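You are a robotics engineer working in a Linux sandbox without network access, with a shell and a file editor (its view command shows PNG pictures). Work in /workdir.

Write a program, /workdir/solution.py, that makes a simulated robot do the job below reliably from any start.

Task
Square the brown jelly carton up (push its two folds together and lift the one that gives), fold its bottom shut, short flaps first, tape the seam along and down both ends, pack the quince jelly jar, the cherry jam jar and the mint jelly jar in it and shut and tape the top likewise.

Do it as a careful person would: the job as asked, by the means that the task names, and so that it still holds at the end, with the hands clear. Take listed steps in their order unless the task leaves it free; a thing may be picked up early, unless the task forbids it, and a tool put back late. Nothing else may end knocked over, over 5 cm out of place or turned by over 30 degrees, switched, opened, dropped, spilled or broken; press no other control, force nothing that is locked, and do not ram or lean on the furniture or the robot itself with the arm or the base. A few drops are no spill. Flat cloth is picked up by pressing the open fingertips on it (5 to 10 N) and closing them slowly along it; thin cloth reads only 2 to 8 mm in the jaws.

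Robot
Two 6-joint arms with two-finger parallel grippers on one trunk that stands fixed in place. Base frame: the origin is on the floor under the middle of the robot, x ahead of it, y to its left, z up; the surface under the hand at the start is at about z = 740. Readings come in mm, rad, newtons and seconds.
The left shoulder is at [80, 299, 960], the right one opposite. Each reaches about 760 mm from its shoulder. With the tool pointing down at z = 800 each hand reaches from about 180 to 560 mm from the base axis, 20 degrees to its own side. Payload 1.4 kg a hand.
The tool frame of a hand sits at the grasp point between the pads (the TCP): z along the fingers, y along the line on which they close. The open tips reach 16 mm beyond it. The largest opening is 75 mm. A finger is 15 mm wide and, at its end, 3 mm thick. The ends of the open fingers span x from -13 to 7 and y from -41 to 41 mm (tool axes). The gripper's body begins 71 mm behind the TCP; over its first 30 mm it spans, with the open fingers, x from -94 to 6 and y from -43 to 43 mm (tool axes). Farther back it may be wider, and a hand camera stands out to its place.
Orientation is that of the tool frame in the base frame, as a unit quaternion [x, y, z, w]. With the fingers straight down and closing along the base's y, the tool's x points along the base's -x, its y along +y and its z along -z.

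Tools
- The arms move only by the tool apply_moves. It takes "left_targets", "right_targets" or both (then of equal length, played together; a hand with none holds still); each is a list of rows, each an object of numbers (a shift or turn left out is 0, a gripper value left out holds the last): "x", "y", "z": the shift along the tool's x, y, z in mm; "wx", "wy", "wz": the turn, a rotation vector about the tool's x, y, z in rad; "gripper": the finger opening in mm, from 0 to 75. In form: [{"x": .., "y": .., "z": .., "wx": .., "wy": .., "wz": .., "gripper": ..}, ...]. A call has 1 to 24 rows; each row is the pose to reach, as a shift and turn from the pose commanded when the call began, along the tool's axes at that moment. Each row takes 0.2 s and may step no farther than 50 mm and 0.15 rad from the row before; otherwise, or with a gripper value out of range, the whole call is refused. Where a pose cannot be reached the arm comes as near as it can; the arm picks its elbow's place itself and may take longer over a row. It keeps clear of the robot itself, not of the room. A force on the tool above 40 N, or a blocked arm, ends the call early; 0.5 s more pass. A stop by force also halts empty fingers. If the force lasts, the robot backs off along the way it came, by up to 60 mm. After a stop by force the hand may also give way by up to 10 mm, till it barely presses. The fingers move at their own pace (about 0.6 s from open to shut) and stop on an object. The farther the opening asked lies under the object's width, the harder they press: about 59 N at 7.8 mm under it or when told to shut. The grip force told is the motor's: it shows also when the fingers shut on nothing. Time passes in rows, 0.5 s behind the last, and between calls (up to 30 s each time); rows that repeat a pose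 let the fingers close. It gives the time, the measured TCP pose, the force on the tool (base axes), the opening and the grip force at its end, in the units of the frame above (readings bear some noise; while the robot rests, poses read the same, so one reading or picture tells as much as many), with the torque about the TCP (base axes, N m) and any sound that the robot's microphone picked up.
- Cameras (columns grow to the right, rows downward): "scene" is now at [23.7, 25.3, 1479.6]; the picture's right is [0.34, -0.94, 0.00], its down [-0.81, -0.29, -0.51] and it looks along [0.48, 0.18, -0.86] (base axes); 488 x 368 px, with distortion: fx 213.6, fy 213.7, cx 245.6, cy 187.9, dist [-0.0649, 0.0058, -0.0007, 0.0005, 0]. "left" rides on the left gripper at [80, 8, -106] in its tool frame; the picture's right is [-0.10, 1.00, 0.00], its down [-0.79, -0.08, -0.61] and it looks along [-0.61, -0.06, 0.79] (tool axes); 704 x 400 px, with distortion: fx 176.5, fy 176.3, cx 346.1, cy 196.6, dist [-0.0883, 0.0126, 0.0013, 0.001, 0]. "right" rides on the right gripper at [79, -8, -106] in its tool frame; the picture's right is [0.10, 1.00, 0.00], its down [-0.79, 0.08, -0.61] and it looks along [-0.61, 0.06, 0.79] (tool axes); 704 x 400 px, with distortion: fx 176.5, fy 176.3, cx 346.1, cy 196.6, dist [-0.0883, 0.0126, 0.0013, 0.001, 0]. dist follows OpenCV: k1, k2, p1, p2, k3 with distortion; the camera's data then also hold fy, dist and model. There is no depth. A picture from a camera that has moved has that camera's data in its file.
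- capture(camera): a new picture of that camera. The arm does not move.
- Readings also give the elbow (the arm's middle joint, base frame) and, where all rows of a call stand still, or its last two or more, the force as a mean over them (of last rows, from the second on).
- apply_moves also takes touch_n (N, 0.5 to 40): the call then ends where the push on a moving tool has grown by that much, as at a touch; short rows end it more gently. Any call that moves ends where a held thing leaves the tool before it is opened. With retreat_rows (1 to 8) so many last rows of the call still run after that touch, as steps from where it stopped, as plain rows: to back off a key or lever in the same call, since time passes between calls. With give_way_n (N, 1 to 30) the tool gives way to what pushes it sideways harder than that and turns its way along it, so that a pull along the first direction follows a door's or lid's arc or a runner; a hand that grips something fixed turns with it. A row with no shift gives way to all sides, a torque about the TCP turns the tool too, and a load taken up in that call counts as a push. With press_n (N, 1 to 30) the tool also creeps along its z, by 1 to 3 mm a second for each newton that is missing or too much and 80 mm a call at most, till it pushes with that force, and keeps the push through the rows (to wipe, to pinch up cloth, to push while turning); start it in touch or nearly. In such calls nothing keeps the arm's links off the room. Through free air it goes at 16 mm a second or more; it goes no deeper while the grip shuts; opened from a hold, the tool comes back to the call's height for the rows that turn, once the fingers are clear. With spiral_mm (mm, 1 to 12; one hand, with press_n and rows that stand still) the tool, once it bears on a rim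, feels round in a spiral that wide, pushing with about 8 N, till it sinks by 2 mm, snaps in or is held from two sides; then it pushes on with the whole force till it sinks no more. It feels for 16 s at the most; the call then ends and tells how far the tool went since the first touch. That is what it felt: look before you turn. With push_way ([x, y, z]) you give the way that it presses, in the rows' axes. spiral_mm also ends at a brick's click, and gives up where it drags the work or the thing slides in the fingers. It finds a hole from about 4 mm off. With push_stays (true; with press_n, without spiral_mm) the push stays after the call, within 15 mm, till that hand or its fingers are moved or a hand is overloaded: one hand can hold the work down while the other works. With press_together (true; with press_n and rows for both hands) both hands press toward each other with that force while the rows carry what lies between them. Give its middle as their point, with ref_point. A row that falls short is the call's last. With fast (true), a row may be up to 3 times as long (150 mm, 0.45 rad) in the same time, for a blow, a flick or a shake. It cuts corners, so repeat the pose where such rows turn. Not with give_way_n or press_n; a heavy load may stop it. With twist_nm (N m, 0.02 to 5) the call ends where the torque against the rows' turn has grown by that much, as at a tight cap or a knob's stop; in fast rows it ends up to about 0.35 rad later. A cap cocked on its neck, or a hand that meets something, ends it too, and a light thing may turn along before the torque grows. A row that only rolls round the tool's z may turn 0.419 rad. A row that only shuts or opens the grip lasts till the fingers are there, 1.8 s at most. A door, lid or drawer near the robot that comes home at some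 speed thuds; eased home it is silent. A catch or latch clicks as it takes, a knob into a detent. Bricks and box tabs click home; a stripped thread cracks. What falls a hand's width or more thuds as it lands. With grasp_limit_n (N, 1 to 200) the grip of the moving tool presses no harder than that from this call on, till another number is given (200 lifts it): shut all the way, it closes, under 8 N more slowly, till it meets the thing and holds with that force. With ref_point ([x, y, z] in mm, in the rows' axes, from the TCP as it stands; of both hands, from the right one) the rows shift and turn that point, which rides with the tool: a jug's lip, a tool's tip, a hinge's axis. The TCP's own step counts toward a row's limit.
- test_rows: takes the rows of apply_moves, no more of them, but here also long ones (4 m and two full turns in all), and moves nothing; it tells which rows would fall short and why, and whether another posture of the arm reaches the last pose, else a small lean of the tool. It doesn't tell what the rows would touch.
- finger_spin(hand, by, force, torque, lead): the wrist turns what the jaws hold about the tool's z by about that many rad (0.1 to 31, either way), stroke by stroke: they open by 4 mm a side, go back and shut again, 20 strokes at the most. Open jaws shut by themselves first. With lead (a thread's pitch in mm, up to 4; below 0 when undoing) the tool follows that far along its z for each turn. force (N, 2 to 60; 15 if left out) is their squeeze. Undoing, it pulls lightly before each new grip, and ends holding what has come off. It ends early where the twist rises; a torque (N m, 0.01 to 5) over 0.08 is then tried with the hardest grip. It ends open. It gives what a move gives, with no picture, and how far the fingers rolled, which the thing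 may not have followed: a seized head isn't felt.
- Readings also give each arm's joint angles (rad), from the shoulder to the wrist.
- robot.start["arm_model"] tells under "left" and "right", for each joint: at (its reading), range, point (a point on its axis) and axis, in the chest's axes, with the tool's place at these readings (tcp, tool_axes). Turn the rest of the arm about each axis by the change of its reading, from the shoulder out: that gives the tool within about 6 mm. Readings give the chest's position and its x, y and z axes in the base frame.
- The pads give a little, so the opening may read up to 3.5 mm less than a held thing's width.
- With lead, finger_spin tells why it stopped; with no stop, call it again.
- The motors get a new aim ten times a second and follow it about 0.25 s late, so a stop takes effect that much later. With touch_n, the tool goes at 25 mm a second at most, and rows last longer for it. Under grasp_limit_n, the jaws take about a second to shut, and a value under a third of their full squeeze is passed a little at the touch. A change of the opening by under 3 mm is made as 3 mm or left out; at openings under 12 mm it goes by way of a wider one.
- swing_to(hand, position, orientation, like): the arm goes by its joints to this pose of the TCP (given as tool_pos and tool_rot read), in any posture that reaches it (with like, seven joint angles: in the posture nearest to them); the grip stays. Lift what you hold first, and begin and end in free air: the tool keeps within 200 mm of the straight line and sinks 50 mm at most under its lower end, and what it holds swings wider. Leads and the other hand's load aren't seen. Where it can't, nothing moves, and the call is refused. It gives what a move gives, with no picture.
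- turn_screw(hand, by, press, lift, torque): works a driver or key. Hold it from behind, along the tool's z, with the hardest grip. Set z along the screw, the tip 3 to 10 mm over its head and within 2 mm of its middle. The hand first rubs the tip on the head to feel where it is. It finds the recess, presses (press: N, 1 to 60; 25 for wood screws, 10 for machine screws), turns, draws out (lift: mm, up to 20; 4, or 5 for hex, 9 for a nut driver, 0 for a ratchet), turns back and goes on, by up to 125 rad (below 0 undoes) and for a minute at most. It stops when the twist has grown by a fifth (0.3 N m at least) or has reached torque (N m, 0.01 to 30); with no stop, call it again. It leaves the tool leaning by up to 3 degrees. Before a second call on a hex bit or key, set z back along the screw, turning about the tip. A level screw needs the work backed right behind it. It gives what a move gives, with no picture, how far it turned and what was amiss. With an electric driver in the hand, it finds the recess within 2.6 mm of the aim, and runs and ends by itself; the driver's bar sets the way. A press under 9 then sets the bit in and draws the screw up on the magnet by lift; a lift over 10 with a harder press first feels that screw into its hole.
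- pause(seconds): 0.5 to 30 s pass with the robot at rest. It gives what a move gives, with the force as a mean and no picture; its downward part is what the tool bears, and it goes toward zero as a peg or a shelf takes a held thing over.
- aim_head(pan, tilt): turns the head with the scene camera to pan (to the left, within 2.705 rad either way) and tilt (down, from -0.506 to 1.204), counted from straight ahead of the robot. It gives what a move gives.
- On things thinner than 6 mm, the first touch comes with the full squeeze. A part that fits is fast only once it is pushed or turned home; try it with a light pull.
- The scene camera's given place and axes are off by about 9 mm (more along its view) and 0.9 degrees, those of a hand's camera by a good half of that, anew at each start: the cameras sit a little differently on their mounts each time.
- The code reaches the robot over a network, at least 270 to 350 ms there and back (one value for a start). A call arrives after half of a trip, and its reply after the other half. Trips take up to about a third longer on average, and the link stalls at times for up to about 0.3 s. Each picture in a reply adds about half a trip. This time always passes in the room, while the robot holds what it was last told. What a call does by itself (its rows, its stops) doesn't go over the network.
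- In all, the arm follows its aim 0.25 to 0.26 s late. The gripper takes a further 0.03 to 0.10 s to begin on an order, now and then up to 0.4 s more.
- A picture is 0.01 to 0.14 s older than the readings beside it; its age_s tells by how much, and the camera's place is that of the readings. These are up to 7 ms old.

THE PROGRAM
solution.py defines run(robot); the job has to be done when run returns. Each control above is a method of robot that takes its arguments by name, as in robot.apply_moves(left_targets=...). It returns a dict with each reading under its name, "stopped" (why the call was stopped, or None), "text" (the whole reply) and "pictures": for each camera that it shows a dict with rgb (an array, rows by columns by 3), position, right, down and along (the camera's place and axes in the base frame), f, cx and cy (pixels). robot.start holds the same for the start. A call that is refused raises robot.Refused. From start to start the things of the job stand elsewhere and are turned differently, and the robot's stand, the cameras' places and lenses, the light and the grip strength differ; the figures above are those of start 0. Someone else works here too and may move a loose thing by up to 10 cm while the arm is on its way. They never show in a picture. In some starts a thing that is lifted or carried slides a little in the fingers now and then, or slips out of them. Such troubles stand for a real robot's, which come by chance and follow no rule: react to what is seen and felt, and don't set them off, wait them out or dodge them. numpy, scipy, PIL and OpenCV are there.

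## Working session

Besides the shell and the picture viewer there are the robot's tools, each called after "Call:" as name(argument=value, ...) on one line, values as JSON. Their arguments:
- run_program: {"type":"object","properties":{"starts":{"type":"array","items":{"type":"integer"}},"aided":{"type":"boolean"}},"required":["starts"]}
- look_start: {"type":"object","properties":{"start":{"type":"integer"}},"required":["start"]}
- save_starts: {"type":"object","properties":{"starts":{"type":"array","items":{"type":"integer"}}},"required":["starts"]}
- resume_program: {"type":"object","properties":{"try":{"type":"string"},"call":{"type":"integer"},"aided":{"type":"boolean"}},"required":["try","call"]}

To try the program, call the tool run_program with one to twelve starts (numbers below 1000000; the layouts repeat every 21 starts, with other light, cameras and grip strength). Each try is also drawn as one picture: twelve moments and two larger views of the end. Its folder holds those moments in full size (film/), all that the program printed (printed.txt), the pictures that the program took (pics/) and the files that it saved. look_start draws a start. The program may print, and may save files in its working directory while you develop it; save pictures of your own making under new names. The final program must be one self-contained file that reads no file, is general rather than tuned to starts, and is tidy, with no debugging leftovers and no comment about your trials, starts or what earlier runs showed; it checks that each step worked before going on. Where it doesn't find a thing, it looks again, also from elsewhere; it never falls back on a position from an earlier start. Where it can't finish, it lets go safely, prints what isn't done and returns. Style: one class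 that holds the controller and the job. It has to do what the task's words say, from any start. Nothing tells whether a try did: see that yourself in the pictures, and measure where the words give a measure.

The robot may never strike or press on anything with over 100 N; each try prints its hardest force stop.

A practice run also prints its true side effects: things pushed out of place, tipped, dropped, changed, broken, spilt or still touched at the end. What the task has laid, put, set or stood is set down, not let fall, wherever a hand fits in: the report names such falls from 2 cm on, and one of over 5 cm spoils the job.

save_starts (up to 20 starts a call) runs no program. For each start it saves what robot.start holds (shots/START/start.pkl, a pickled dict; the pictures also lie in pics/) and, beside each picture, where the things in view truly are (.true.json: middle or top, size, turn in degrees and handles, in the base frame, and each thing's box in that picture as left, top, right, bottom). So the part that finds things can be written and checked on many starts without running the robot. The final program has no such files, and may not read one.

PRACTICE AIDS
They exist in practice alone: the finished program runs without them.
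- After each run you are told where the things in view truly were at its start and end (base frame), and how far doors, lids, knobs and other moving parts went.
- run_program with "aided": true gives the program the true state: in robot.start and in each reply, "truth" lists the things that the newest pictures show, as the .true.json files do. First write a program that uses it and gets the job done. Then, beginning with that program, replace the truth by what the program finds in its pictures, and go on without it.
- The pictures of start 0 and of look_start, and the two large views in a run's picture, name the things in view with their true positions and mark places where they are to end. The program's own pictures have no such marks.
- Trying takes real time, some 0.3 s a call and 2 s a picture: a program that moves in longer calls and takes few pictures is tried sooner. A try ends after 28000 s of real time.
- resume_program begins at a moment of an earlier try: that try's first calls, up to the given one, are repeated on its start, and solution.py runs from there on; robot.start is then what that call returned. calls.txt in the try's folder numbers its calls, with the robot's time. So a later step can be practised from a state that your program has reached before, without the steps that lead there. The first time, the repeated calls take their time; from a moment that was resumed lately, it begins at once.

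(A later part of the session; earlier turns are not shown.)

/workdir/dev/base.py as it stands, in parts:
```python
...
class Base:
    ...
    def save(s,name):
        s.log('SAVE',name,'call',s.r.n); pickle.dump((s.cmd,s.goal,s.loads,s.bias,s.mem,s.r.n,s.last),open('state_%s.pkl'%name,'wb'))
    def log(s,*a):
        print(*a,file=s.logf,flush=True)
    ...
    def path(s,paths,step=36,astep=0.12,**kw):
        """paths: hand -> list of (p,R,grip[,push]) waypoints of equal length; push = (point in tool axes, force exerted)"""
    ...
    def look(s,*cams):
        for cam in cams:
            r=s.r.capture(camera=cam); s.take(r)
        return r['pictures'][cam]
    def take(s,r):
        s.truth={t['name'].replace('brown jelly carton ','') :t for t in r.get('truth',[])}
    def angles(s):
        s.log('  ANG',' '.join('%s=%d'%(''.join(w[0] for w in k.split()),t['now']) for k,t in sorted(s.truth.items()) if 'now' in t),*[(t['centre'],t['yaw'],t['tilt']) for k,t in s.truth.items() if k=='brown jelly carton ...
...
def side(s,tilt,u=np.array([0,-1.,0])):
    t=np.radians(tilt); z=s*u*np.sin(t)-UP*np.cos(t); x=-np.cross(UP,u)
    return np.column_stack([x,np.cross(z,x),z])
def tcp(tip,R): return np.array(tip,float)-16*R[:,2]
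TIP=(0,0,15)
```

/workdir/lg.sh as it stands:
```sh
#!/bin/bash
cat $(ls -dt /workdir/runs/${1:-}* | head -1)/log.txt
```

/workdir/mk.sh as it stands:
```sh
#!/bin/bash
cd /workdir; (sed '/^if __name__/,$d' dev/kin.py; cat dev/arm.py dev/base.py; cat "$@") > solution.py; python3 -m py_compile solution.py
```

```bash
cd /workdir; ./lg.sh; ./v.py L 3 0.8 '*'
```

```text
grip 53.2
grip 49.7
grip 53.2
#26 l [489  83 826] err [-1  1  4] [-1  0  0] F [ 7 -2  0] [0 0 1] g 0.0
#27 r [ 424 -179  826] err [-1  2  2] [0 0 0] F [-3  0  0] [-1  0  1] g 0.0
#28 l [489  83 764] err [-3  1  1] [0 1 0] F [-4  2  9] [-1  0  7] g 0.0
#28 r [ 424 -179  768] err [-2  2  1] [0 0 0] F [ 0  0 10] [-1  0  8] g 0.0
  ANG bbf=0 btf=0 bw=178 fbf=0 lbf=0 ltf=0 lw=2
#30 l [397 135 764] err [ 14 -11   2] [-2 -3  0] F [ 2 -2  5] [ 3 -2  3] g 0.0
#30 r [ 397 -135  768] err [12 -8  2] [-2 -2  0] F [ 3 -1  7] [ 2 -2  6] g 0.0
  ANG bbf=0 btf=0 bw=178 fbf=0 lbf=0 ltf=0 lw=2
#31 l [397 135 826] err [-2  0 -2] [0 0 0] F [ 0  0 -2] [ 0  0 -1] g 0.0
#31 r [ 397 -135  826] err [ 2 -3 -2] [-1  0  0] F [-1  0 -1] [ 1 -1 -1] g 0.0
  ANG bbf=0 btf=0 bw=178 fbf=0 ftf=0 lbf=0 ltf=0 lw=2
SAVE slid call 32
#33 l [407 203 800] err [0 0 1] [0 0 0] F [-6 -2  3] [0 0 0] g 0.0
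#34 r [ 410 -221  800] err [0 1 0] [0 0 0] F [-1  1  1] [0 1 0] g 0.0
#35 l [407 203 751] err [ 0 -1  1] [0 0 0] F [-1  0  3] [0 0 0] g 0.0
#35 r [ 410 -221  756] err [-2  2  0] [0 0 0] F [0 0 1] [ 0  1 -1] g 0.0
#36 l [407 203 751] err [-1 -1  0] [0 0 0] F [-3 -1  2] [0 0 0] g 0.0
#36 r [ 410 -221  756] err [0 1 0] [0 0 0] F [-2  2  0] [ 0  1 -1] g 0.0
SAVE ready call 39
#40 l [407 189 751] err [ 1 -2  2] [-1  0  0] F [ 4  4 -3] [0 2 1] g 0.0
#40 r [ 410 -207  756] err [ 0  2 -1] [1 0 0] F [ 3 -5 -4] [ 0  0 -1] g 0.0
  ANG bbf=0 btf=0 bw=178 fbf=0 ftf=0 lbf=0 ltf=0 lw=2 rbf=0 rw=2 ([408.0, 66.0, 742.0], -90.0, 0)
#41 l [407 189 751] err [ 0 -3  2] [-1  0  0] F [-2  4  2] [0 6 0] g 0.0
#41 r [ 410 -207  756] err [-1  2 -1] [1 0 0] F [ 3 -5 -4] [ 0 -5 -1] g 0.0
  ANG bbf=0 btf=0 bw=178 fbf=0 ftf=0 lbf=0 ltf=0 lw=2 rbf=0 rw=2 ([408.0, 66.0, 742.0], -90.0, 0)
#42 l [407 189 751] err [ 1 -3  2] [-1  0  0] F [ 0  8 -2] [ 0 10  0] g 0.0
#42 r [ 410 -207  756] err [-2  3 -1] [1 0 0] F [ 0 -8 -1] [ 0 -9 -2] g 0.0
  ANG bbf=0 btf=0 bw=178 fbf=0 ftf=0 lbf=0 ltf=0 lw=2 rbf=0 rw=2 ([408.0, 66.0, 742.0], -90.0, 0)
#43 l [407 189 751] err [ 1 -5  2] [-1  0  0] F [-2 13  0] [ 0 14 -1] g 0.0
#43 r [ 410 -207  756] err [-2  4  0] [1 0 0] F [  5 -14  -2] [  0 -13  -2] g 0.0
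  ANG bbf=0 btf=0 bw=178 fbf=0 ftf=0 lbf=0 ltf=0 lw=2 rbf=0 rw=2 ([408.0, 65.0, 742.0], -90.0, 0)
#44 l [407 189 751] err [ 3 -6  3] [-2 -1  0] F [ 3 17 -1] [ 1 17 -2] g 0.0
#44 r [ 410 -207  756] err [-2  6  0] [1 0 1] F [ -4 -14   0] [  0 -17  -3] g 0.0
  ANG bbf=0 btf=0 bw=178 fbf=0 ftf=0 lbf=0 ltf=0 lw=2 rbf=0 rw=2 ([409.0, 65.0, 743.0], -90.0, 0)
#45 l [407 189 751] err [ 3 -7  3] [-2 -1  0] F [ 4 20 -2] [ 1 21 -3] g 0.0
#45 r [ 410 -207  756] err [-1  6  0] [1 0 1] F [ -5 -16   2] [  0 -22  -3] g 0.0
  ANG bbf=0 btf=0 bw=178 fbf=0 ftf=0 lbf=0 ltf=0 lw=2 rbf=0 rw=2 ([410.0, 65.0, 743.0], -90.0, 0)
#46 l [407 189 751] err [ 4 -8  3] [-2 -1  0] F [ 3 25 -1] [ 1 25 -3] g 0.0
#46 r [ 410 -207  756] err [-1  7  0] [1 0 1] F [ -2 -23   1] [  1 -25  -4] g 0.0
  ANG bbf=0 btf=0 bw=177 fbf=0 ftf=0 lbf=0 ltf=0 lw=2 rbf=0 rw=2 ([410.0, 65.0, 742.0], -90.0, 0)
#47 l [407 189 751] err [ 4 -9  4] [-2 -1 -1] F [ 3 28 -1] [ 2 29 -4] g 0.0
#47 r [ 410 -207  756] err [-1  8 -1] [1 0 1] F [ -2 -27   1] [  1 -29  -5] g 0.0
  ANG bbf=0 btf=0 bw=177 fbf=0 ftf=0 lbf=0 ltf=0 lw=2 rbf=0 rw=2 ([410.0, 65.0, 742.0], -90.0, 0)
#48 l [407 189 751] err [  5 -10   4] [-2 -1 -1] F [ 0 30  1] [ 2 33 -4] g 0.0
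#48 r [ 410 -207  756] err [-2  9 -1] [1 0 1] F [  1 -30  -2] [  1 -33  -5] g 0.0
  ANG bbf=0 btf=0 bw=177 fbf=0 ftf=0 lbf=0 ltf=0 lw=2 rbf=0 rw=2 ([411.0, 65.0, 742.0], -90.0, 0)
SAVE push call 51
/workdir/runs/008_start6 8 (960, 1689, 3)
```

View /workdir/tmp/m.png

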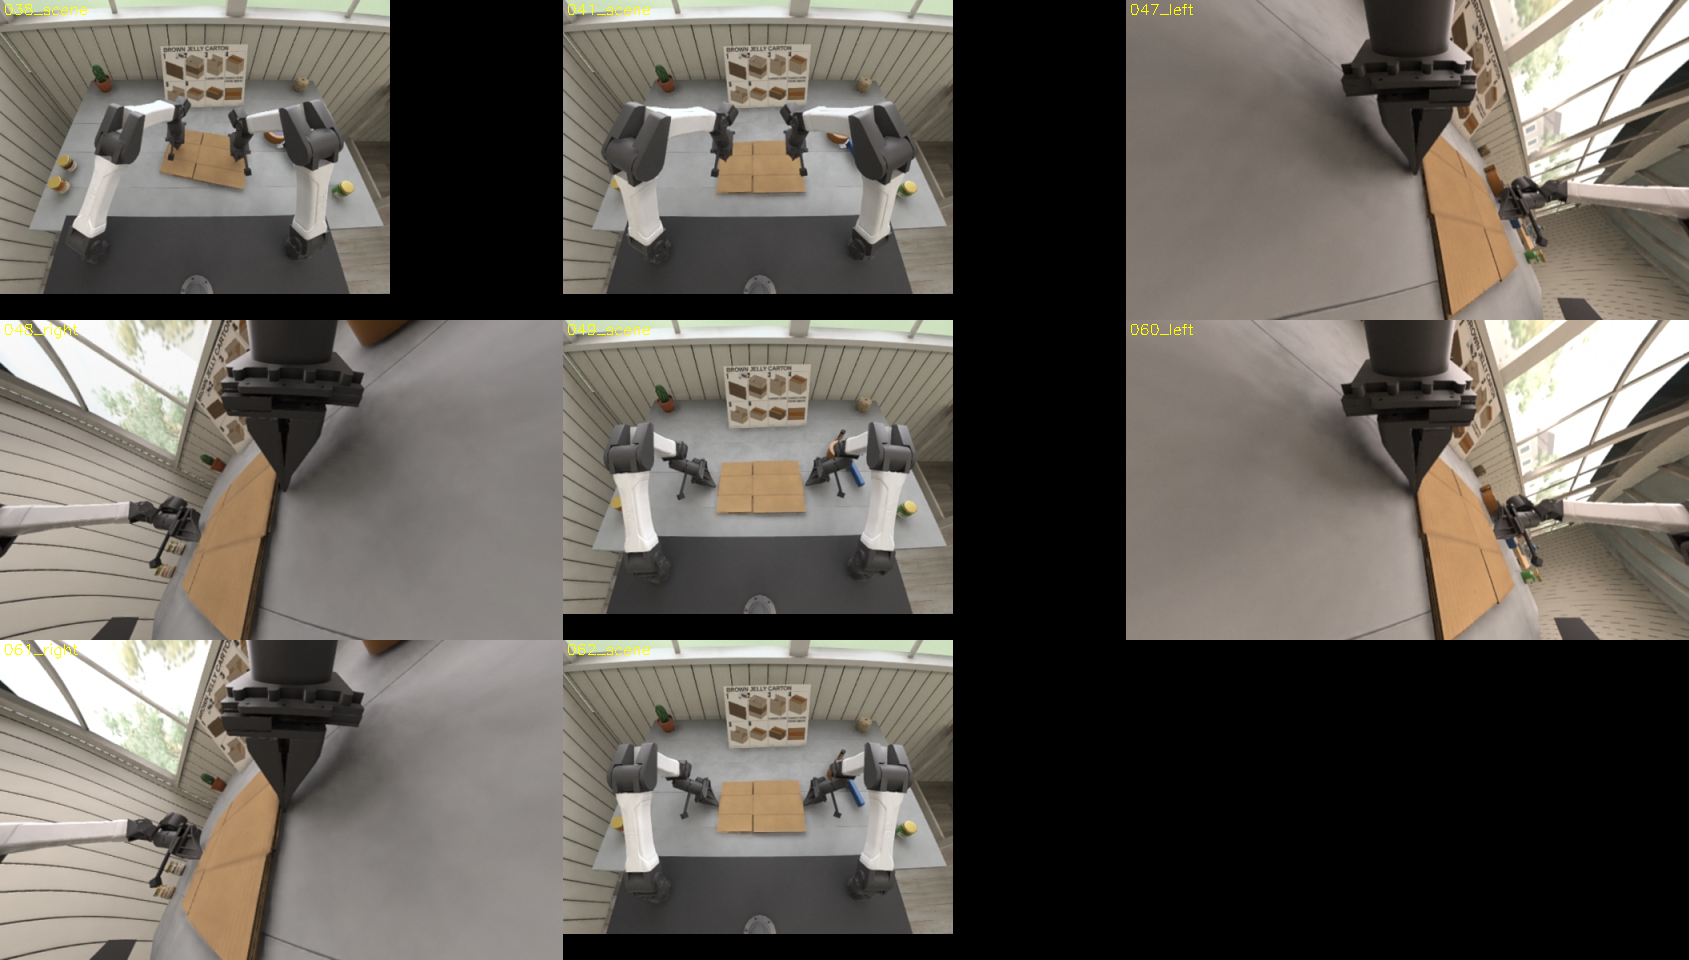

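```bash
cd /workdir; cat > dev/e5.py <<'EOF'
def run(robot):
    c=Base(robot,6,('008','push'))
    u=np.array([0,-1.,0])
    def ang():
        T=c.truth; c.log('   ',[(k,T[k]['now'],T[k]['centre']) for k in('left wall','back wall','right wall') if k in T])
    for k in range(3):
        c.last=c.r.pause(seconds=3); c.take(c.last); ang()
    L,R=c.goal['left'],c.goal['right']
    for dz in(4,10,20,35):
        c.path({'left':[(*L,0,(TIP,32*u))],'right':[(R[0]+dz*UP,R[1],0,(TIP,-32*u))]}); ang()
        if c.truth['left wall']['now']>8: break
    c.look('left','right','scene'); ang()
EOF
./mk.sh dev/e5.py
```

```text
(no output)
```

Call:
resume_program(try="runs/008_start6", call=51, aided=true)

```text
start 6: the program ran to its end; ended at 102 s after 9 calls; force stops 0; side effects: jelly carton is still touched; jelly carton left is still touched; jelly carton right is still touched; picture: runs/009_start6/film.png
truly, at the start (base frame, mm): quince jelly jar middle [517.0, 249.0, 776.0], turned 7.0 degrees; brown jelly carton inside top [435.0, 36.0, 818.0], turned -104.0 degrees; cherry jam jar middle [635.0, -6.0, 776.0], turned -33.0 degrees; mint jelly jar middle [336.0, -267.0, 776.0], turned -78.0 degrees; brown jelly carton back bottom flap middle [356.0, -99.0, 751.0], turned to 0.0 degrees (shut 90.0, open 0.0); brown jelly carton left bottom flap middle [404.0, 80.0, 748.0], turned to 0.0 degrees (shut 90.0, open 0.0); brown jelly carton back wall middle [442.0, -121.0, 751.0], turned to 178.0 degrees (shut 90.0, open 0.0); brown jelly carton front bottom flap middle [392.0, 46.0, 742.0], turned to 0.0 degrees (shut 90.0, open 0.0); brown jelly carton left wall middle [487.0, 59.0, 748.0], turned to 2.0 degrees (shut 90.0, open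 0.0); brown jelly carton back top flap middle [528.0, -142.0, 751.0], turned to 0.0 degrees (shut 90.0, open 0.0); brown jelly carton left top flap middle [569.0, 38.0, 748.0], turned to 0.0 degrees (shut 90.0, open 0.0); blue tape gun middle [539.0, -406.0, 769.0], turned 10.0 degrees
truly, at the end (base frame, mm): brown jelly carton middle [378.0, -16.0, 805.0], turned -82.0 degrees; quince jelly jar middle [300.0, 559.0, 776.0], turned 7.0 degrees; brown jelly carton inside top [310.0, -12.0, 861.0], turned -82.0 degrees; cherry jam jar middle [397.0, 558.0, 776.0], turned 8.0 degrees; mint jelly jar middle [273.0, -598.0, 776.0], turned -79.0 degrees; brown jelly carton right wall middle [388.0, -181.0, 879.0], turned to 28.5 degrees (shut 90.0, open 0.0); brown jelly carton back wall middle [369.0, -130.0, 904.0], turned to 151.5 degrees (shut 90.0, open 0.0); brown jelly carton left wall middle [359.0, 34.0, 831.0], turned to 28.5 degrees (shut 90.0, open 0.0); brown jelly carton left top flap middle [438.0, 51.0, 857.0], turned to 0.1 degrees (shut 90.0, open 0.0); brown jelly carton right bottom flap middle [309.0, -197.0, 852.0], turned to 0.1 degrees (shut 90.0, open 0.0); brown jelly carton right top flap middle [467.0, -163.0, 905.0], turned to 1.1 degrees (shut 90.0, open 0.0); brown jelly carton back bottom flap middle [286.0, -148.0, 877.0], turned to 0.2 degrees (shut 90.0, open 0.0); brown jelly carton back top flap middle [451.0, -113.0, 932.0], turned to -0.2 degrees (shut 90.0, open 0.0); brown jelly carton front top flap middle [461.0, 1.0, 833.0], turned to 0.3 degrees (shut 90.0, open 0.0); brown jelly carton left bottom flap middle [280.0, 17.0, 804.0], turned to 0.2 degrees (shut 90.0, open 0.0); brown jelly carton front bottom flap middle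 [295.0, -34.0, 777.0], turned to 0.8 degrees (shut 90.0, open 0.0)
truly, parts that move: brown jelly carton back bottom flap turns from 90 (shut) to 0 (open) degrees: 0 at the start, 0 to 0.2 on the way, 0.2 at the end; brown jelly carton left bottom flap turns from 90 (shut) to 0 (open) degrees: 0 at the start, 0 to 0.2 on the way, 0.2 at the end; brown jelly carton back wall turns from 90 (shut) to 0 (open) degrees: 178 at the start, 144.4 to 178 on the way, 151.5 at the end; brown jelly carton front bottom flap turns from 90 (shut) to 0 (open) degrees: 0 at the start, 0 to 0.8 on the way, 0.8 at the end; brown jelly carton left wall turns from 90 (shut) to 0 (open) degrees: 2 at the start, 2 to 35.6 on the way, 28.5 at the end; brown jelly carton back top flap turns from 90 (shut) to 0 (open) degrees: 0 at the start, -0.2 to 0.2 on the way, -0.2 at the end; brown jelly carton left top flap turns from 90 (shut) to 0 (open) degrees: 0 at the start, 0 to 0.1 on the way, 0.1 at the end; brown jelly carton front top flap turns from 90 (shut) to 0 (open) degrees: 0 at the start, 0 to 0.3 on the way, 0.3 at the end
```

```bash
cd /workdir; ./lg.sh; ./v.py L 3 0.8 '*'
```

```text
    [('left wall', 2.0, [410.0, 100.0, 748.0]), ('back wall', 178.0, [411.0, -85.0, 751.0])]
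    [('left wall', 2.0, [410.0, 100.0, 748.0]), ('back wall', 178.0, [411.0, -85.0, 751.0])]
    [('left wall', 2.0, [410.0, 100.0, 748.0]), ('back wall', 178.0, [411.0, -85.0, 751.0])]
#55 l [407 189 751] err [  5 -10   4] [-2 -1 -1] F [ 4 29  0] [ 2 31 -5] g 0.0
#55 r [ 410 -207  760] err [-1  7 -3] [0 0 1] F [  1 -28  -1] [  1 -31  -6] g 0.0
    [('left wall', 2.7, [410.0, 99.0, 749.0]), ('back wall', 177.3, [411.0, -86.0, 753.0])]
#56 l [407 189 751] err [  5 -10   4] [-2 -1 -1] F [ 1 29  0] [ 2 31 -5] g 0.0
#56 r [ 410 -207  766] err [-1  7 -3] [0 0 1] F [ -1 -28   0] [  1 -31  -6] g 0.0
    [('left wall', 5.2, [410.0, 99.0, 752.0]), ('back wall', 174.8, [411.0, -86.0, 759.0])]
#57 l [407 189 751] err [ -1 -33  14] [-6  0 -2] F [ 1  6 -3] [ 3 21 -6] g 0.0
#57 r [ 410 -207  776] err [-4 34 15] [6 1 2] F [ 0 -5 -1] [  2 -22  -5] g 0.0
    [('left wall', 20.9, [405.0, 82.0, 791.0]), ('back wall', 159.1, [405.0, -96.0, 836.0])]
    [('left wall', 28.5, [359.0, 34.0, 831.0]), ('back wall', 151.5, [369.0, -130.0, 904.0]), ('right wall', 28.5, [388.0, -181.0, 878.0])]
/workdir/runs/009_start6 4 (640, 1689, 3)
```

```bash
cd /workdir; cat > dev/e5.py <<'EOF'
def run(robot):
    c=Base(robot,6,('008','ready'))
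    u=np.array([0,-1.,0]); o=np.array([408,66,740.]); RL=side(1,50); RR=side(-1,50)
    def ang():
        T=c.truth; c.log('   ',[(k,T[k]['now'],T[k]['centre']) for k in('left wall','back wall') if k in T]); return T['left wall']['now']
    def wp(t,f,r=150,out=1):
        t=np.radians(t); e=u*np.cos(t)+UP*np.sin(t); n=u*np.sin(t)-UP*np.cos(t)
        return (tcp(o-111*u+1*UP,RL),RL,0,(TIP,f*u-UP)),(tcp(o+110*u+3*UP+(r+1)*e+out*n,RR),RR,0,(TIP,-f*u))
    def go(*W,**kw): c.path({'left':[w[0] for w in W],'right':[w[1] for w in W]},**kw)
    go(wp(1.5,3),wp(1.5,10)); go(wp(6,12)); ang()
    for f in(15,18,21,24,27,30):
        go(wp(6,f))
        if ang()>3.5: break
    go(wp(7,10),wp(10,7),wp(15,5)); ang()
    go(wp(25,4),wp(35,4)); ang(); c.look('scene','right')
    go(wp(45,3,148,3),wp(55,3,145,4),wp(65,3,140,5)); ang()
    go(wp(65,0,140,30)); ang(); c.last=c.r.pause(seconds=3); c.take(c.last); ang()
    go(wp(60,0,125,5),wp(70,2,125,5),wp(80,2,125,5),wp(90,2,125,5),wp(100,2,125,5)); ang(); c.look('scene','right','left')
    go(wp(90,0,125,25)); ang(); c.last=c.r.pause(seconds=3); c.take(c.last); ang(); c.look('scene'); c.angles()
    c.save('square')
EOF
./mk.sh dev/e5.py
```

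```text
(no output)
```

Call:
resume_program(try="runs/008_start6", call=39, aided=true)

```text
start 6: the program ran to its end; ended at 98 s after 18 calls; force stops 0; side effects: jelly carton is still touched; jelly carton right is still touched; jelly carton back is still touched; jelly carton left is still touched; picture: runs/010_start6/film.png
truly, at the start (base frame, mm): quince jelly jar middle [517.0, 249.0, 776.0], turned 7.0 degrees; brown jelly carton inside top [435.0, 36.0, 818.0], turned -104.0 degrees; cherry jam jar middle [635.0, -6.0, 776.0], turned -33.0 degrees; mint jelly jar middle [336.0, -267.0, 776.0], turned -78.0 degrees; brown jelly carton back bottom flap middle [356.0, -99.0, 751.0], turned to 0.0 degrees (shut 90.0, open 0.0); brown jelly carton left bottom flap middle [404.0, 80.0, 748.0], turned to 0.0 degrees (shut 90.0, open 0.0); brown jelly carton back wall middle [442.0, -121.0, 751.0], turned to 178.0 degrees (shut 90.0, open 0.0); brown jelly carton front bottom flap middle [392.0, 46.0, 742.0], turned to 0.0 degrees (shut 90.0, open 0.0); brown jelly carton left wall middle [487.0, 59.0, 748.0], turned to 2.0 degrees (shut 90.0, open 0.0); brown jelly carton back top flap middle [528.0, -142.0, 751.0], turned to 0.0 degrees (shut 90.0, open 0.0); brown jelly carton left top flap middle [569.0, 38.0, 748.0], turned to 0.0 degrees (shut 90.0, open 0.0); blue tape gun middle [539.0, -406.0, 769.0], turned 10.0 degrees
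truly, at the end (base frame, mm): brown jelly carton middle [414.0, 74.0, 743.0], turned -90.0 degrees; quince jelly jar middle [300.0, 559.0, 776.0], turned 7.0 degrees; mint jelly jar middle [273.0, -598.0, 776.0], turned -79.0 degrees; brown jelly carton left wall middle [413.0, 173.0, 820.0], turned to 80.6 degrees (shut 90.0, open 0.0); brown jelly carton right wall middle [414.0, -51.0, 817.0], turned to 80.5 degrees (shut 90.0, open 0.0); brown jelly carton left bottom flap middle [328.0, 172.0, 820.0], turned to 0.0 degrees (shut 90.0, open 0.0); brown jelly carton left top flap middle [498.0, 173.0, 820.0], turned to -0.0 degrees (shut 90.0, open 0.0); brown jelly carton right bottom flap middle [329.0, -51.0, 817.0], turned to -0.0 degrees (shut 90.0, open 0.0); brown jelly carton right top flap middle [499.0, -51.0, 817.0], turned to -0.0 degrees (shut 90.0, open 0.0); brown jelly carton back wall middle [414.0, 48.0, 894.0], turned to 99.5 degrees (shut 90.0, open 0.0); brown jelly carton front bottom flap middle [325.0, 73.0, 743.0], turned to 0.1 degrees (shut 90.0, open 0.0); brown jelly carton back bottom flap middle [325.0, 47.0, 894.0], turned to 0.0 degrees (shut 90.0, open 0.0); brown jelly carton back top flap middle [503.0, 48.0, 894.0], turned to 0.0 degrees (shut 90.0, open 0.0); blue tape gun middle [539.0, -406.0, 769.0], turned 10.0 degrees; carton leaflet middle [861.0, -48.0, 873.0], turned -87.0 degrees
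truly, parts that move: brown jelly carton back bottom flap turns from 90 (shut) to 0 (open) degrees: 0 at the start, 0 to 0 on the way, 0 at the end; brown jelly carton left bottom flap turns from 90 (shut) to 0 (open) degrees: 0 at the start, 0 to 0 on the way, 0 at the end; brown jelly carton back wall turns from 90 (shut) to 0 (open) degrees: 178 at the start, 82.4 to 178 on the way, 99.5 at the end; brown jelly carton front bottom flap turns from 90 (shut) to 0 (open) degrees: 0 at the start, 0 to 0.1 on the way, 0.1 at the end; brown jelly carton left wall turns from 90 (shut) to 0 (open) degrees: 2 at the start, 2 to 97.6 on the way, 80.6 at the end; brown jelly carton back top flap turns from 90 (shut) to 0 (open) degrees: 0 at the start, 0 to 0 on the way, 0 at the end; brown jelly carton left top flap turns from 90 (shut) to 0 (open) degrees: 0 at the start, 0 to 0 on the way, -0 at the end; brown jelly carton front top flap turns from 90 (shut) to 0 (open) degrees: 0.1 at the start, 0.1 to 0.1 on the way, 0.1 at the end
```

```bash
cd /workdir; ./lg.sh; ./v.py L 3 0.8 '*'
```

```text
#40 l [408 189 751] err [ 0 -2  1] [-1  0  0] F [ 3 11  1] [ 0 10  1] g 0.0
#40 r [ 408 -207  756] err [-2  4  0] [1 0 0] F [  2 -10  -1] [ 0 -9 -1] g 0.0
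#41 l [408 189 751] err [ 1 -3  1] [-1  0  0] F [-2 11  3] [ 0 12  0] g 0.0
#41 r [ 408 -207  768] err [-2  3 -2] [1 0 0] F [  2 -11  -2] [  0 -11  -2] g 0.0
    [('left wall', 2.0, [409.0, 102.0, 750.0]), ('back wall', 178.0, [409.0, -83.0, 757.0])]
#42 l [408 189 751] err [ 1 -3  2] [-1  0  0] F [ 6 14 -1] [ 1 15  0] g 0.0
#42 r [ 408 -207  768] err [-2  4 -1] [1 0 0] F [  1 -12  -1] [  0 -14  -2] g 0.0
    [('left wall', 2.0, [409.0, 102.0, 750.0]), ('back wall', 178.0, [409.0, -83.0, 758.0])]
#43 l [408 189 751] err [ 1 -5  2] [-1  0  0] F [ 1 17  1] [ 1 18 -1] g 0.0
#43 r [ 408 -207  768] err [-2  5  1] [1 0 1] F [  2 -17  -2] [  0 -18  -2] g 0.0
    [('left wall', 5.7, [409.0, 102.0, 753.0]), ('back wall', 174.3, [410.0, -83.0, 761.0])]
#44 l [408 189 751] err [ 1 -2  1] [-1  0  0] F [-3  4  3] [0 5 1] g 0.0
#44 r [ 408 -202  791] err [ 0 -1 -3] [1 0 0] F [ 0 -4 -1] [ 0 -5  0] g 0.0
    [('left wall', 5.8, [410.0, 102.0, 757.0]), ('back wall', 174.2, [410.0, -82.0, 774.0])]
#45 l [408 189 751] err [1 1 1] [-1  0  0] F [-1  5  3] [0 5 2] g 0.0
#45 r [ 408 -181  839] err [  5 -11  -3] [-1 -1 -1] F [ 0 -9  1] [ 0 -8  1] g 0.0
    [('left wall', 5.8, [411.0, 107.0, 766.0]), ('back wall', 174.2, [414.0, -73.0, 807.0])]
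#48 l [408 189 751] err [2 6 0] [0 0 0] F [0 6 3] [-1  6  3] g 0.0
#48 r [ 408 -120  879] err [ 4 -4  4] [-1  0 -1] F [ 2 -5  4] [ 0 -6  0] g 0.0
    [('left wall', 58.8, [413.0, 147.0, 809.0]), ('back wall', 121.2, [414.0, -4.0, 874.0])]
#49 l [408 189 751] err [2 7 0] [0 0 1] F [0 4 2] [-1  3  3] g 0.0
#49 r [ 408 -143  868] err [ 3 -4  1] [-1  0  0] F [-2  0  1] [ 0 -1  0] g 0.0
    [('left wall', 49.2, [414.0, 137.0, 802.0]), ('back wall', 130.8, [413.0, -24.0, 860.0])]
    [('left wall', 49.0, [414.0, 136.0, 802.0]), ('back wall', 131.0, [414.0, -24.0, 860.0])]
#51 l [408 189 751] err [2 6 0] [0 0 1] F [0 4 1] [0 5 3] g 0.0
#51 r [408 -39 878] err [ 3  8 23] [ 5 -1  1] F [-4 -2  4] [ 0 -2  6] g 0.0
    [('left wall', 97.5, [413.0, 195.0, 821.0]), ('back wall', 82.5, [414.0, 92.0, 896.0])]
#55 l [408 189 751] err [2 6 0] [0 0 1] F [4 6 0] [0 3 3] g 0.0
#55 r [408 -81 879] err [ 5  6 21] [4 0 0] F [-1 -1  5] [-1 -1  7] g 0.0
    [('left wall', 80.6, [413.0, 173.0, 820.0]), ('back wall', 99.4, [414.0, 48.0, 894.0])]
    [('left wall', 80.6, [413.0, 173.0, 820.0]), ('back wall', 99.4, [414.0, 48.0, 894.0])]
  ANG bbf=0 btf=0 bw=99 fbf=0 lbf=0 ltf=0 lw=80 rbf=0 rtf=0 rw=80 ([414.0, 74.0, 743.0], -90.0, 1)
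SAVE square call 57
/workdir/runs/010_start6 7 (960, 1689, 3)
```

View /workdir/tmp/m.png

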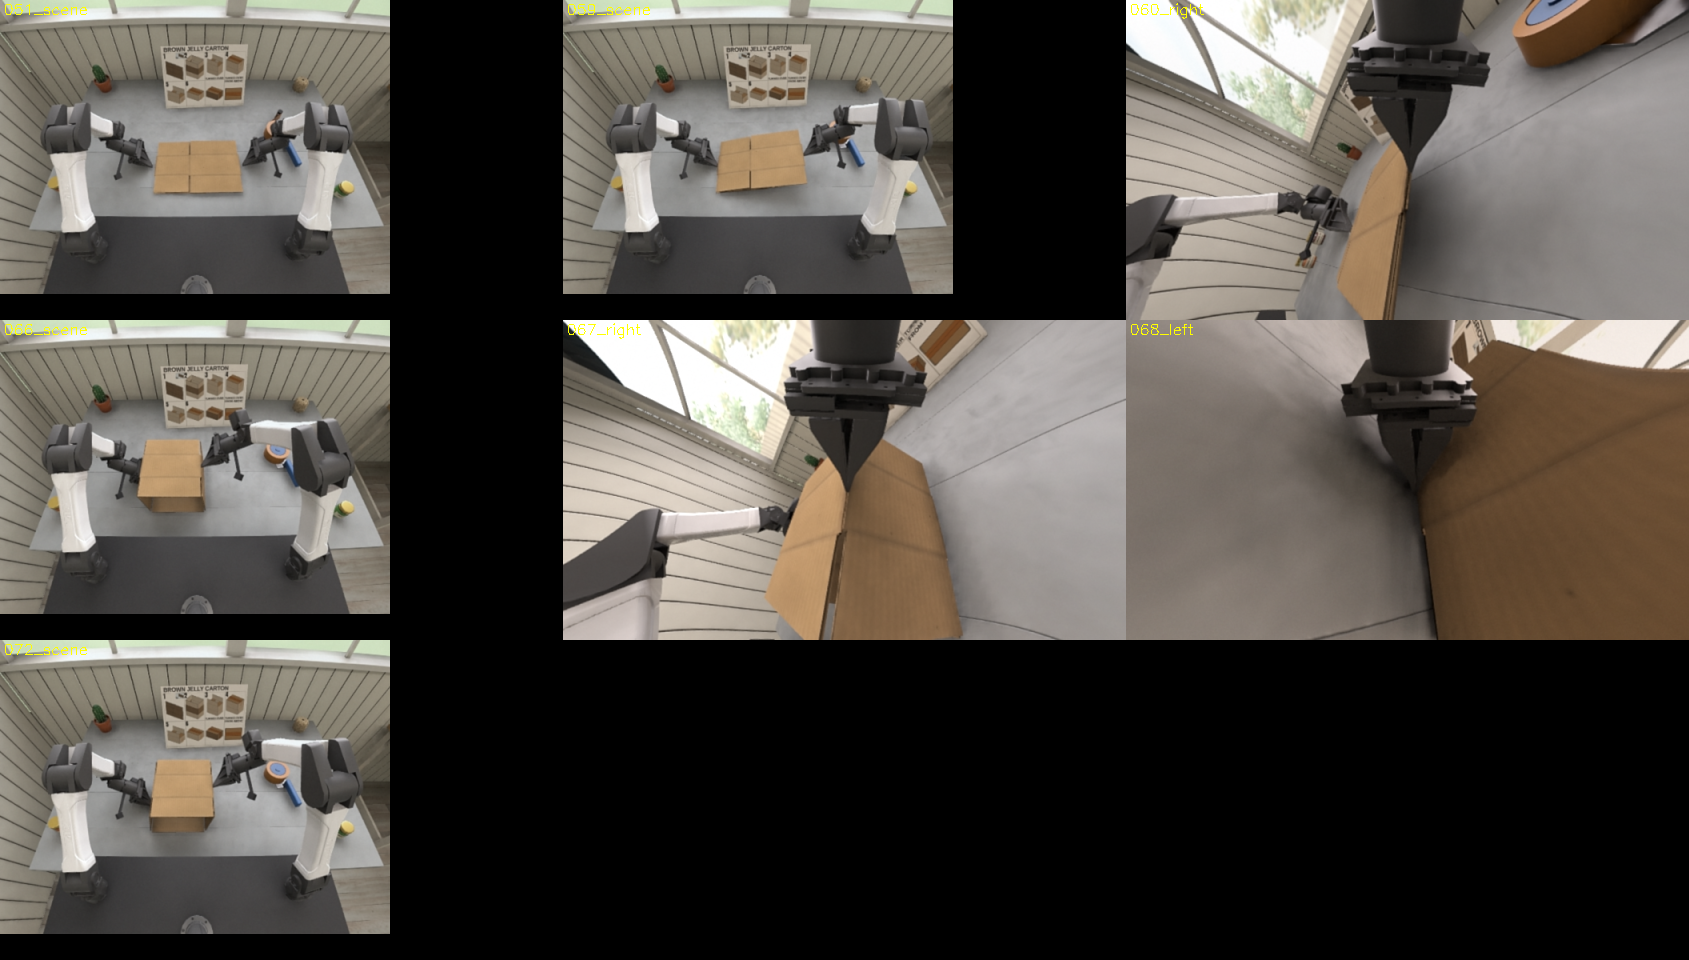

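```bash
cd /workdir && ls -la . dev runs && cat dev/kin.py dev/arm.py
```

```text
.:
total 64
drwxr-xr-x  9 agent agent  4096 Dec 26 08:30 .
drwxr-xr-x 22 root  root   4096 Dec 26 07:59 ..
drwxr-xr-x  2 agent agent  4096 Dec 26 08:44 __pycache__
drwxr-xr-x  2 agent agent  4096 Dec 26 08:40 dev
-rwxr-xr-x  1 agent agent    66 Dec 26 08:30 lg.sh
-rwxr-xr-x  1 agent agent   149 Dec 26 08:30 mk.sh
drwxr-xr-x  2 agent agent  4096 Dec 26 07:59 pics
drwxr-xr-x 13 agent agent  4096 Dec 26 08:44 runs
drwxr-xr-x 22 agent agent  4096 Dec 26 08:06 shots
-rw-r--r--  1 agent agent 11897 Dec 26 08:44 solution.py
drwxr-xr-x  3 agent agent  4096 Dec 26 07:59 start0
drwxr-xr-x  2 agent agent  4096 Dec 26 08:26 tmp
-rw-r--r--  1 agent agent   748 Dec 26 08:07 tools_mont.py
-rwxr-xr-x  1 agent agent  1313 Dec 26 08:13 v.py

dev:
total 68
drwxr-xr-x 2 agent agent 4096 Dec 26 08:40 .
drwxr-xr-x 9 agent agent 4096 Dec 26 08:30 ..
-rw-r--r-- 1 agent agent  803 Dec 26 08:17 an.py
-rw-r--r-- 1 agent agent 1447 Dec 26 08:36 arm.py
-rw-r--r-- 1 agent agent 6808 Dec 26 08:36 base.py
-rw-r--r-- 1 agent agent 2436 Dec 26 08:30 cal.json
-rw-r--r-- 1 agent agent 3538 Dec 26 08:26 calib.py
-rw-r--r-- 1 agent agent 1956 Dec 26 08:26 calib2.py
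-rw-r--r-- 1 agent agent 1402 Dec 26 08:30 calib3.py
-rw-r--r-- 1 agent agent 1000 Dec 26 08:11 e1.py
-rw-r--r-- 1 agent agent 1288 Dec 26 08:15 e2.py
-rw-r--r-- 1 agent agent 1334 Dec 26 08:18 e3.py
-rw-r--r-- 1 agent agent 1654 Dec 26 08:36 e4.py
-rw-r--r-- 1 agent agent 1225 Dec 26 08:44 e5.py
-rw-r--r-- 1 agent agent 2859 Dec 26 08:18 kin.py
-rw-r--r-- 1 agent agent 3205 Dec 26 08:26 vis.py

runs:
total 52
drwxr-xr-x 13 agent agent 4096 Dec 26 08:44 .
drwxr-xr-x  9 agent agent 4096 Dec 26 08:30 ..
drwxr-xr-x  3 agent agent 4096 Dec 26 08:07 002_start1
drwxr-xr-x  4 agent agent 4096 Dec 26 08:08 003_start6
drwxr-xr-x  4 agent agent 4096 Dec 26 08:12 004_start6
drwxr-xr-x  4 agent agent 4096 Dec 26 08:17 005_start6
drwxr-xr-x  4 agent agent 4096 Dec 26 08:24 006_start27
drwxr-xr-x  4 agent agent 4096 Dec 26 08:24 006_start6
drwxr-xr-x  4 agent agent 4096 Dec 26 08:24 006_start8
drwxr-xr-x  4 agent agent 4096 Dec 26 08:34 007_start6
drwxr-xr-x  4 agent agent 4096 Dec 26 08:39 008_start6
drwxr-xr-x  4 agent agent 4096 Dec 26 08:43 009_start6
drwxr-xr-x  4 agent agent 4096 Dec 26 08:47 010_start6
import numpy as np
from scipy.spatial.transform import Rotation as Rot

def unit(v):
    v=np.asarray(v,float); return v/np.linalg.norm(v)
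def frame(z, y):
    z=unit(z); y=np.array(y,float); y=unit(y-z*(y@z))
    return np.column_stack([np.cross(y,z),y,z])
def rot(axis,deg):
    return Rot.from_rotvec(unit(axis)*np.radians(deg)).as_matrix()

def fk_model(m,q):
    p=np.array(m['tcp'],float); R=np.array(m['tool_axes'],float).T
    for i in reversed(range(7)):
        a=np.array(m['axis'][i],float)
        if not a.any(): continue
        T=Rot.from_rotvec(a/np.linalg.norm(a)*(q[i]-m['at'][i])).as_matrix(); o=np.array(m['point'][i])
        p=o+T@(p-o); R=T@R
    return p+[0,0,960.1],R

LO=np.array([-2.583,-1.536,0.035,-1.536,0.035,-2.059]); HI=np.array([3.019,2.059,3.054,1.536,3.107,2.059])
def ik(hand,p,R):
    """joint angles and margin to the limits (negative = out of reach)"""
    s=1 if hand=='left' else -1
    W=np.asarray(p,float)-166.2*R[:,2]-44.2*R[:,0]-[60,300*s,960.1]
    az=np.arctan2(W[1],W[0]); r=np.array([np.cos(az),np.sin(az),0]); n=np.array([-r[1],r[0],0])
    z=R[:,2]
    pitch=np.arctan2(z@r,z[2])%(2*np.pi)
    d=np.sin(pitch)*r+np.cos(pitch)*np.array([0,0,1.])
    yaw=np.arcsin(np.clip(z@n,-1,1))
    P=np.array([W@r-20,W[2]])-74*np.array([np.sin(pitch),np.cos(pitch)])
    L1,L2=264.,np.hypot(245,60); D=np.linalg.norm(P)
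    c=(D*D-L1*L1-L2*L2)/(2*L1*L2)
    e=np.arccos(np.clip(c,-1,1))
    q2=np.arctan2(P[0],P[1])-np.arctan2(L2*np.sin(e),L1+L2*np.cos(e))
    q3=e+np.arctan2(60,245)
    q4=pitch-q2-q3
    a5=np.cross(d,n)
    x0=-a5*-1
    x0=np.cross(n,d); y0=np.cross(z,x0)
    roll=np.arctan2(R[:,0]@y0,R[:,0]@x0)
    q=np.array([-s*az,q2,q3,q4,np.pi/2+s*yaw,-s*roll])
    m=min((q-LO).min(),(HI-q).min(),e-0.0 if c<=1 else (L1+L2-D)/100)
    return q,m
def fk(hand,q,links=False):
    s=1 if hand=='left' else -1
    az=-s*q[0]; r=np.array([np.cos(az),np.sin(az),0]); n=np.array([-r[1],r[0],0]); up=np.array([0,0,1.])
    way=lambda a: np.sin(a)*r+np.cos(a)*up
    S=np.array([60,300*s,960.1])+20*r; E=S+264*way(q[1]); P=E+np.hypot(245,60)*way(q[1]+q[2]-np.arctan2(60,245))
    d=way(q[1]+q[2]+q[3]); W=P+74*d
    yaw=s*(q[4]-np.pi/2); z=d*np.cos(yaw)+n*np.sin(yaw)
    x0=np.cross(n,d); y0=np.cross(z,x0); roll=-s*q[5]
    x=x0*np.cos(roll)+y0*np.sin(roll)
    p=W+166.2*z+44.2*x; R=np.column_stack([x,np.cross(z,x),z])
    return (p,R,[S,E,P,W]) if links else (p,R)
if __name__=='__main__':
    import pickle
    s=pickle.load(open('/workdir/shots/0/start.pkl','rb'))
    rng=np.random.default_rng(0)
    for h in('left','right'):
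        m=s['arm_model'][h]
        for k in range(4):
            q=np.array(m['at'])+rng.uniform(-.5,.5,7); q[2]=0
            p,R=fk_model(m,q)
            print(np.delete(q,2).round(3), (fk(h,np.delete(q,2))[0]-p).round(2),np.abs(fk(h,np.delete(q,2))[1]-R).max().round(4))
KP=np.array([80,80,80,20,14,12.]); GIVE=np.radians([0.06,0.06,0.06,0.6,1.1,1.0])
def rv(v): return Rot.from_rotvec(v).as_matrix()
def axes(hand,q):
    s=1 if hand=='left' else -1
    p,R,(S,E,P,W)=fk(hand,q,True); az=-s*q[0]; n=np.array([-np.sin(az),np.cos(az),0]); d=unit(W-P)
    return p,R,np.array([[60,300*s,900],S,E,P,W,W]),np.array([[0,0,-s],n,n,n,s*np.cross(d,n),-s*R[:,2]])
def torques(hand,q,loads,own=False):
    """joint torques of forces [(point in tool axes, force in base axes)]"""
    p,R,O,A=axes(hand,q); tau=np.zeros(6)
    for pt,F in loads: tau+=(A*np.cross(p+R@np.asarray(pt,float)-O,F)).sum(1)/1000
    if own:
        for k,pt,m in((2,(O[1]+O[2])/2,1.4),(3,(O[2]+O[3])/2,1.0),(4,(O[3]+O[4])/2,.45),(5,O[4],.4),(6,O[4]+70*R[:,2],.7)):
            tau[:k]+=(A[:k]*np.cross(pt-O[:k],[0,0,-9.81*m])).sum(1)/1000
    return tau
class Model:
    def __init__(s,hand,x=None):
        s.h=hand; s.x=np.zeros(18) if x is None else np.array(x); s.o=np.array([60,300 if hand=='left' else -300,900.])
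    def pose(s,q,loads=()):
        p,R=fk(s.h,q+s.x[:6]+GIVE*torques(s.h,q,loads,True)); B=rv(s.x[9:12])
        return s.o+B@(p-s.o)+s.x[6:9],B@R
    def joints(s,p,R,loads=()):
        B=rv(s.x[9:12]); q0,m=ik(s.h,s.o+B.T@(p-s.x[6:9]-s.o),B.T@R)
        return q0-s.x[:6]-GIVE*torques(s.h,q0,loads,True),m
    def camera(s,q,mount,loads=()):
        p,R=s.pose(q,loads); return p+R@(mount[0]+s.x[12:15]),R@rv(s.x[15:18])@mount[1]
```

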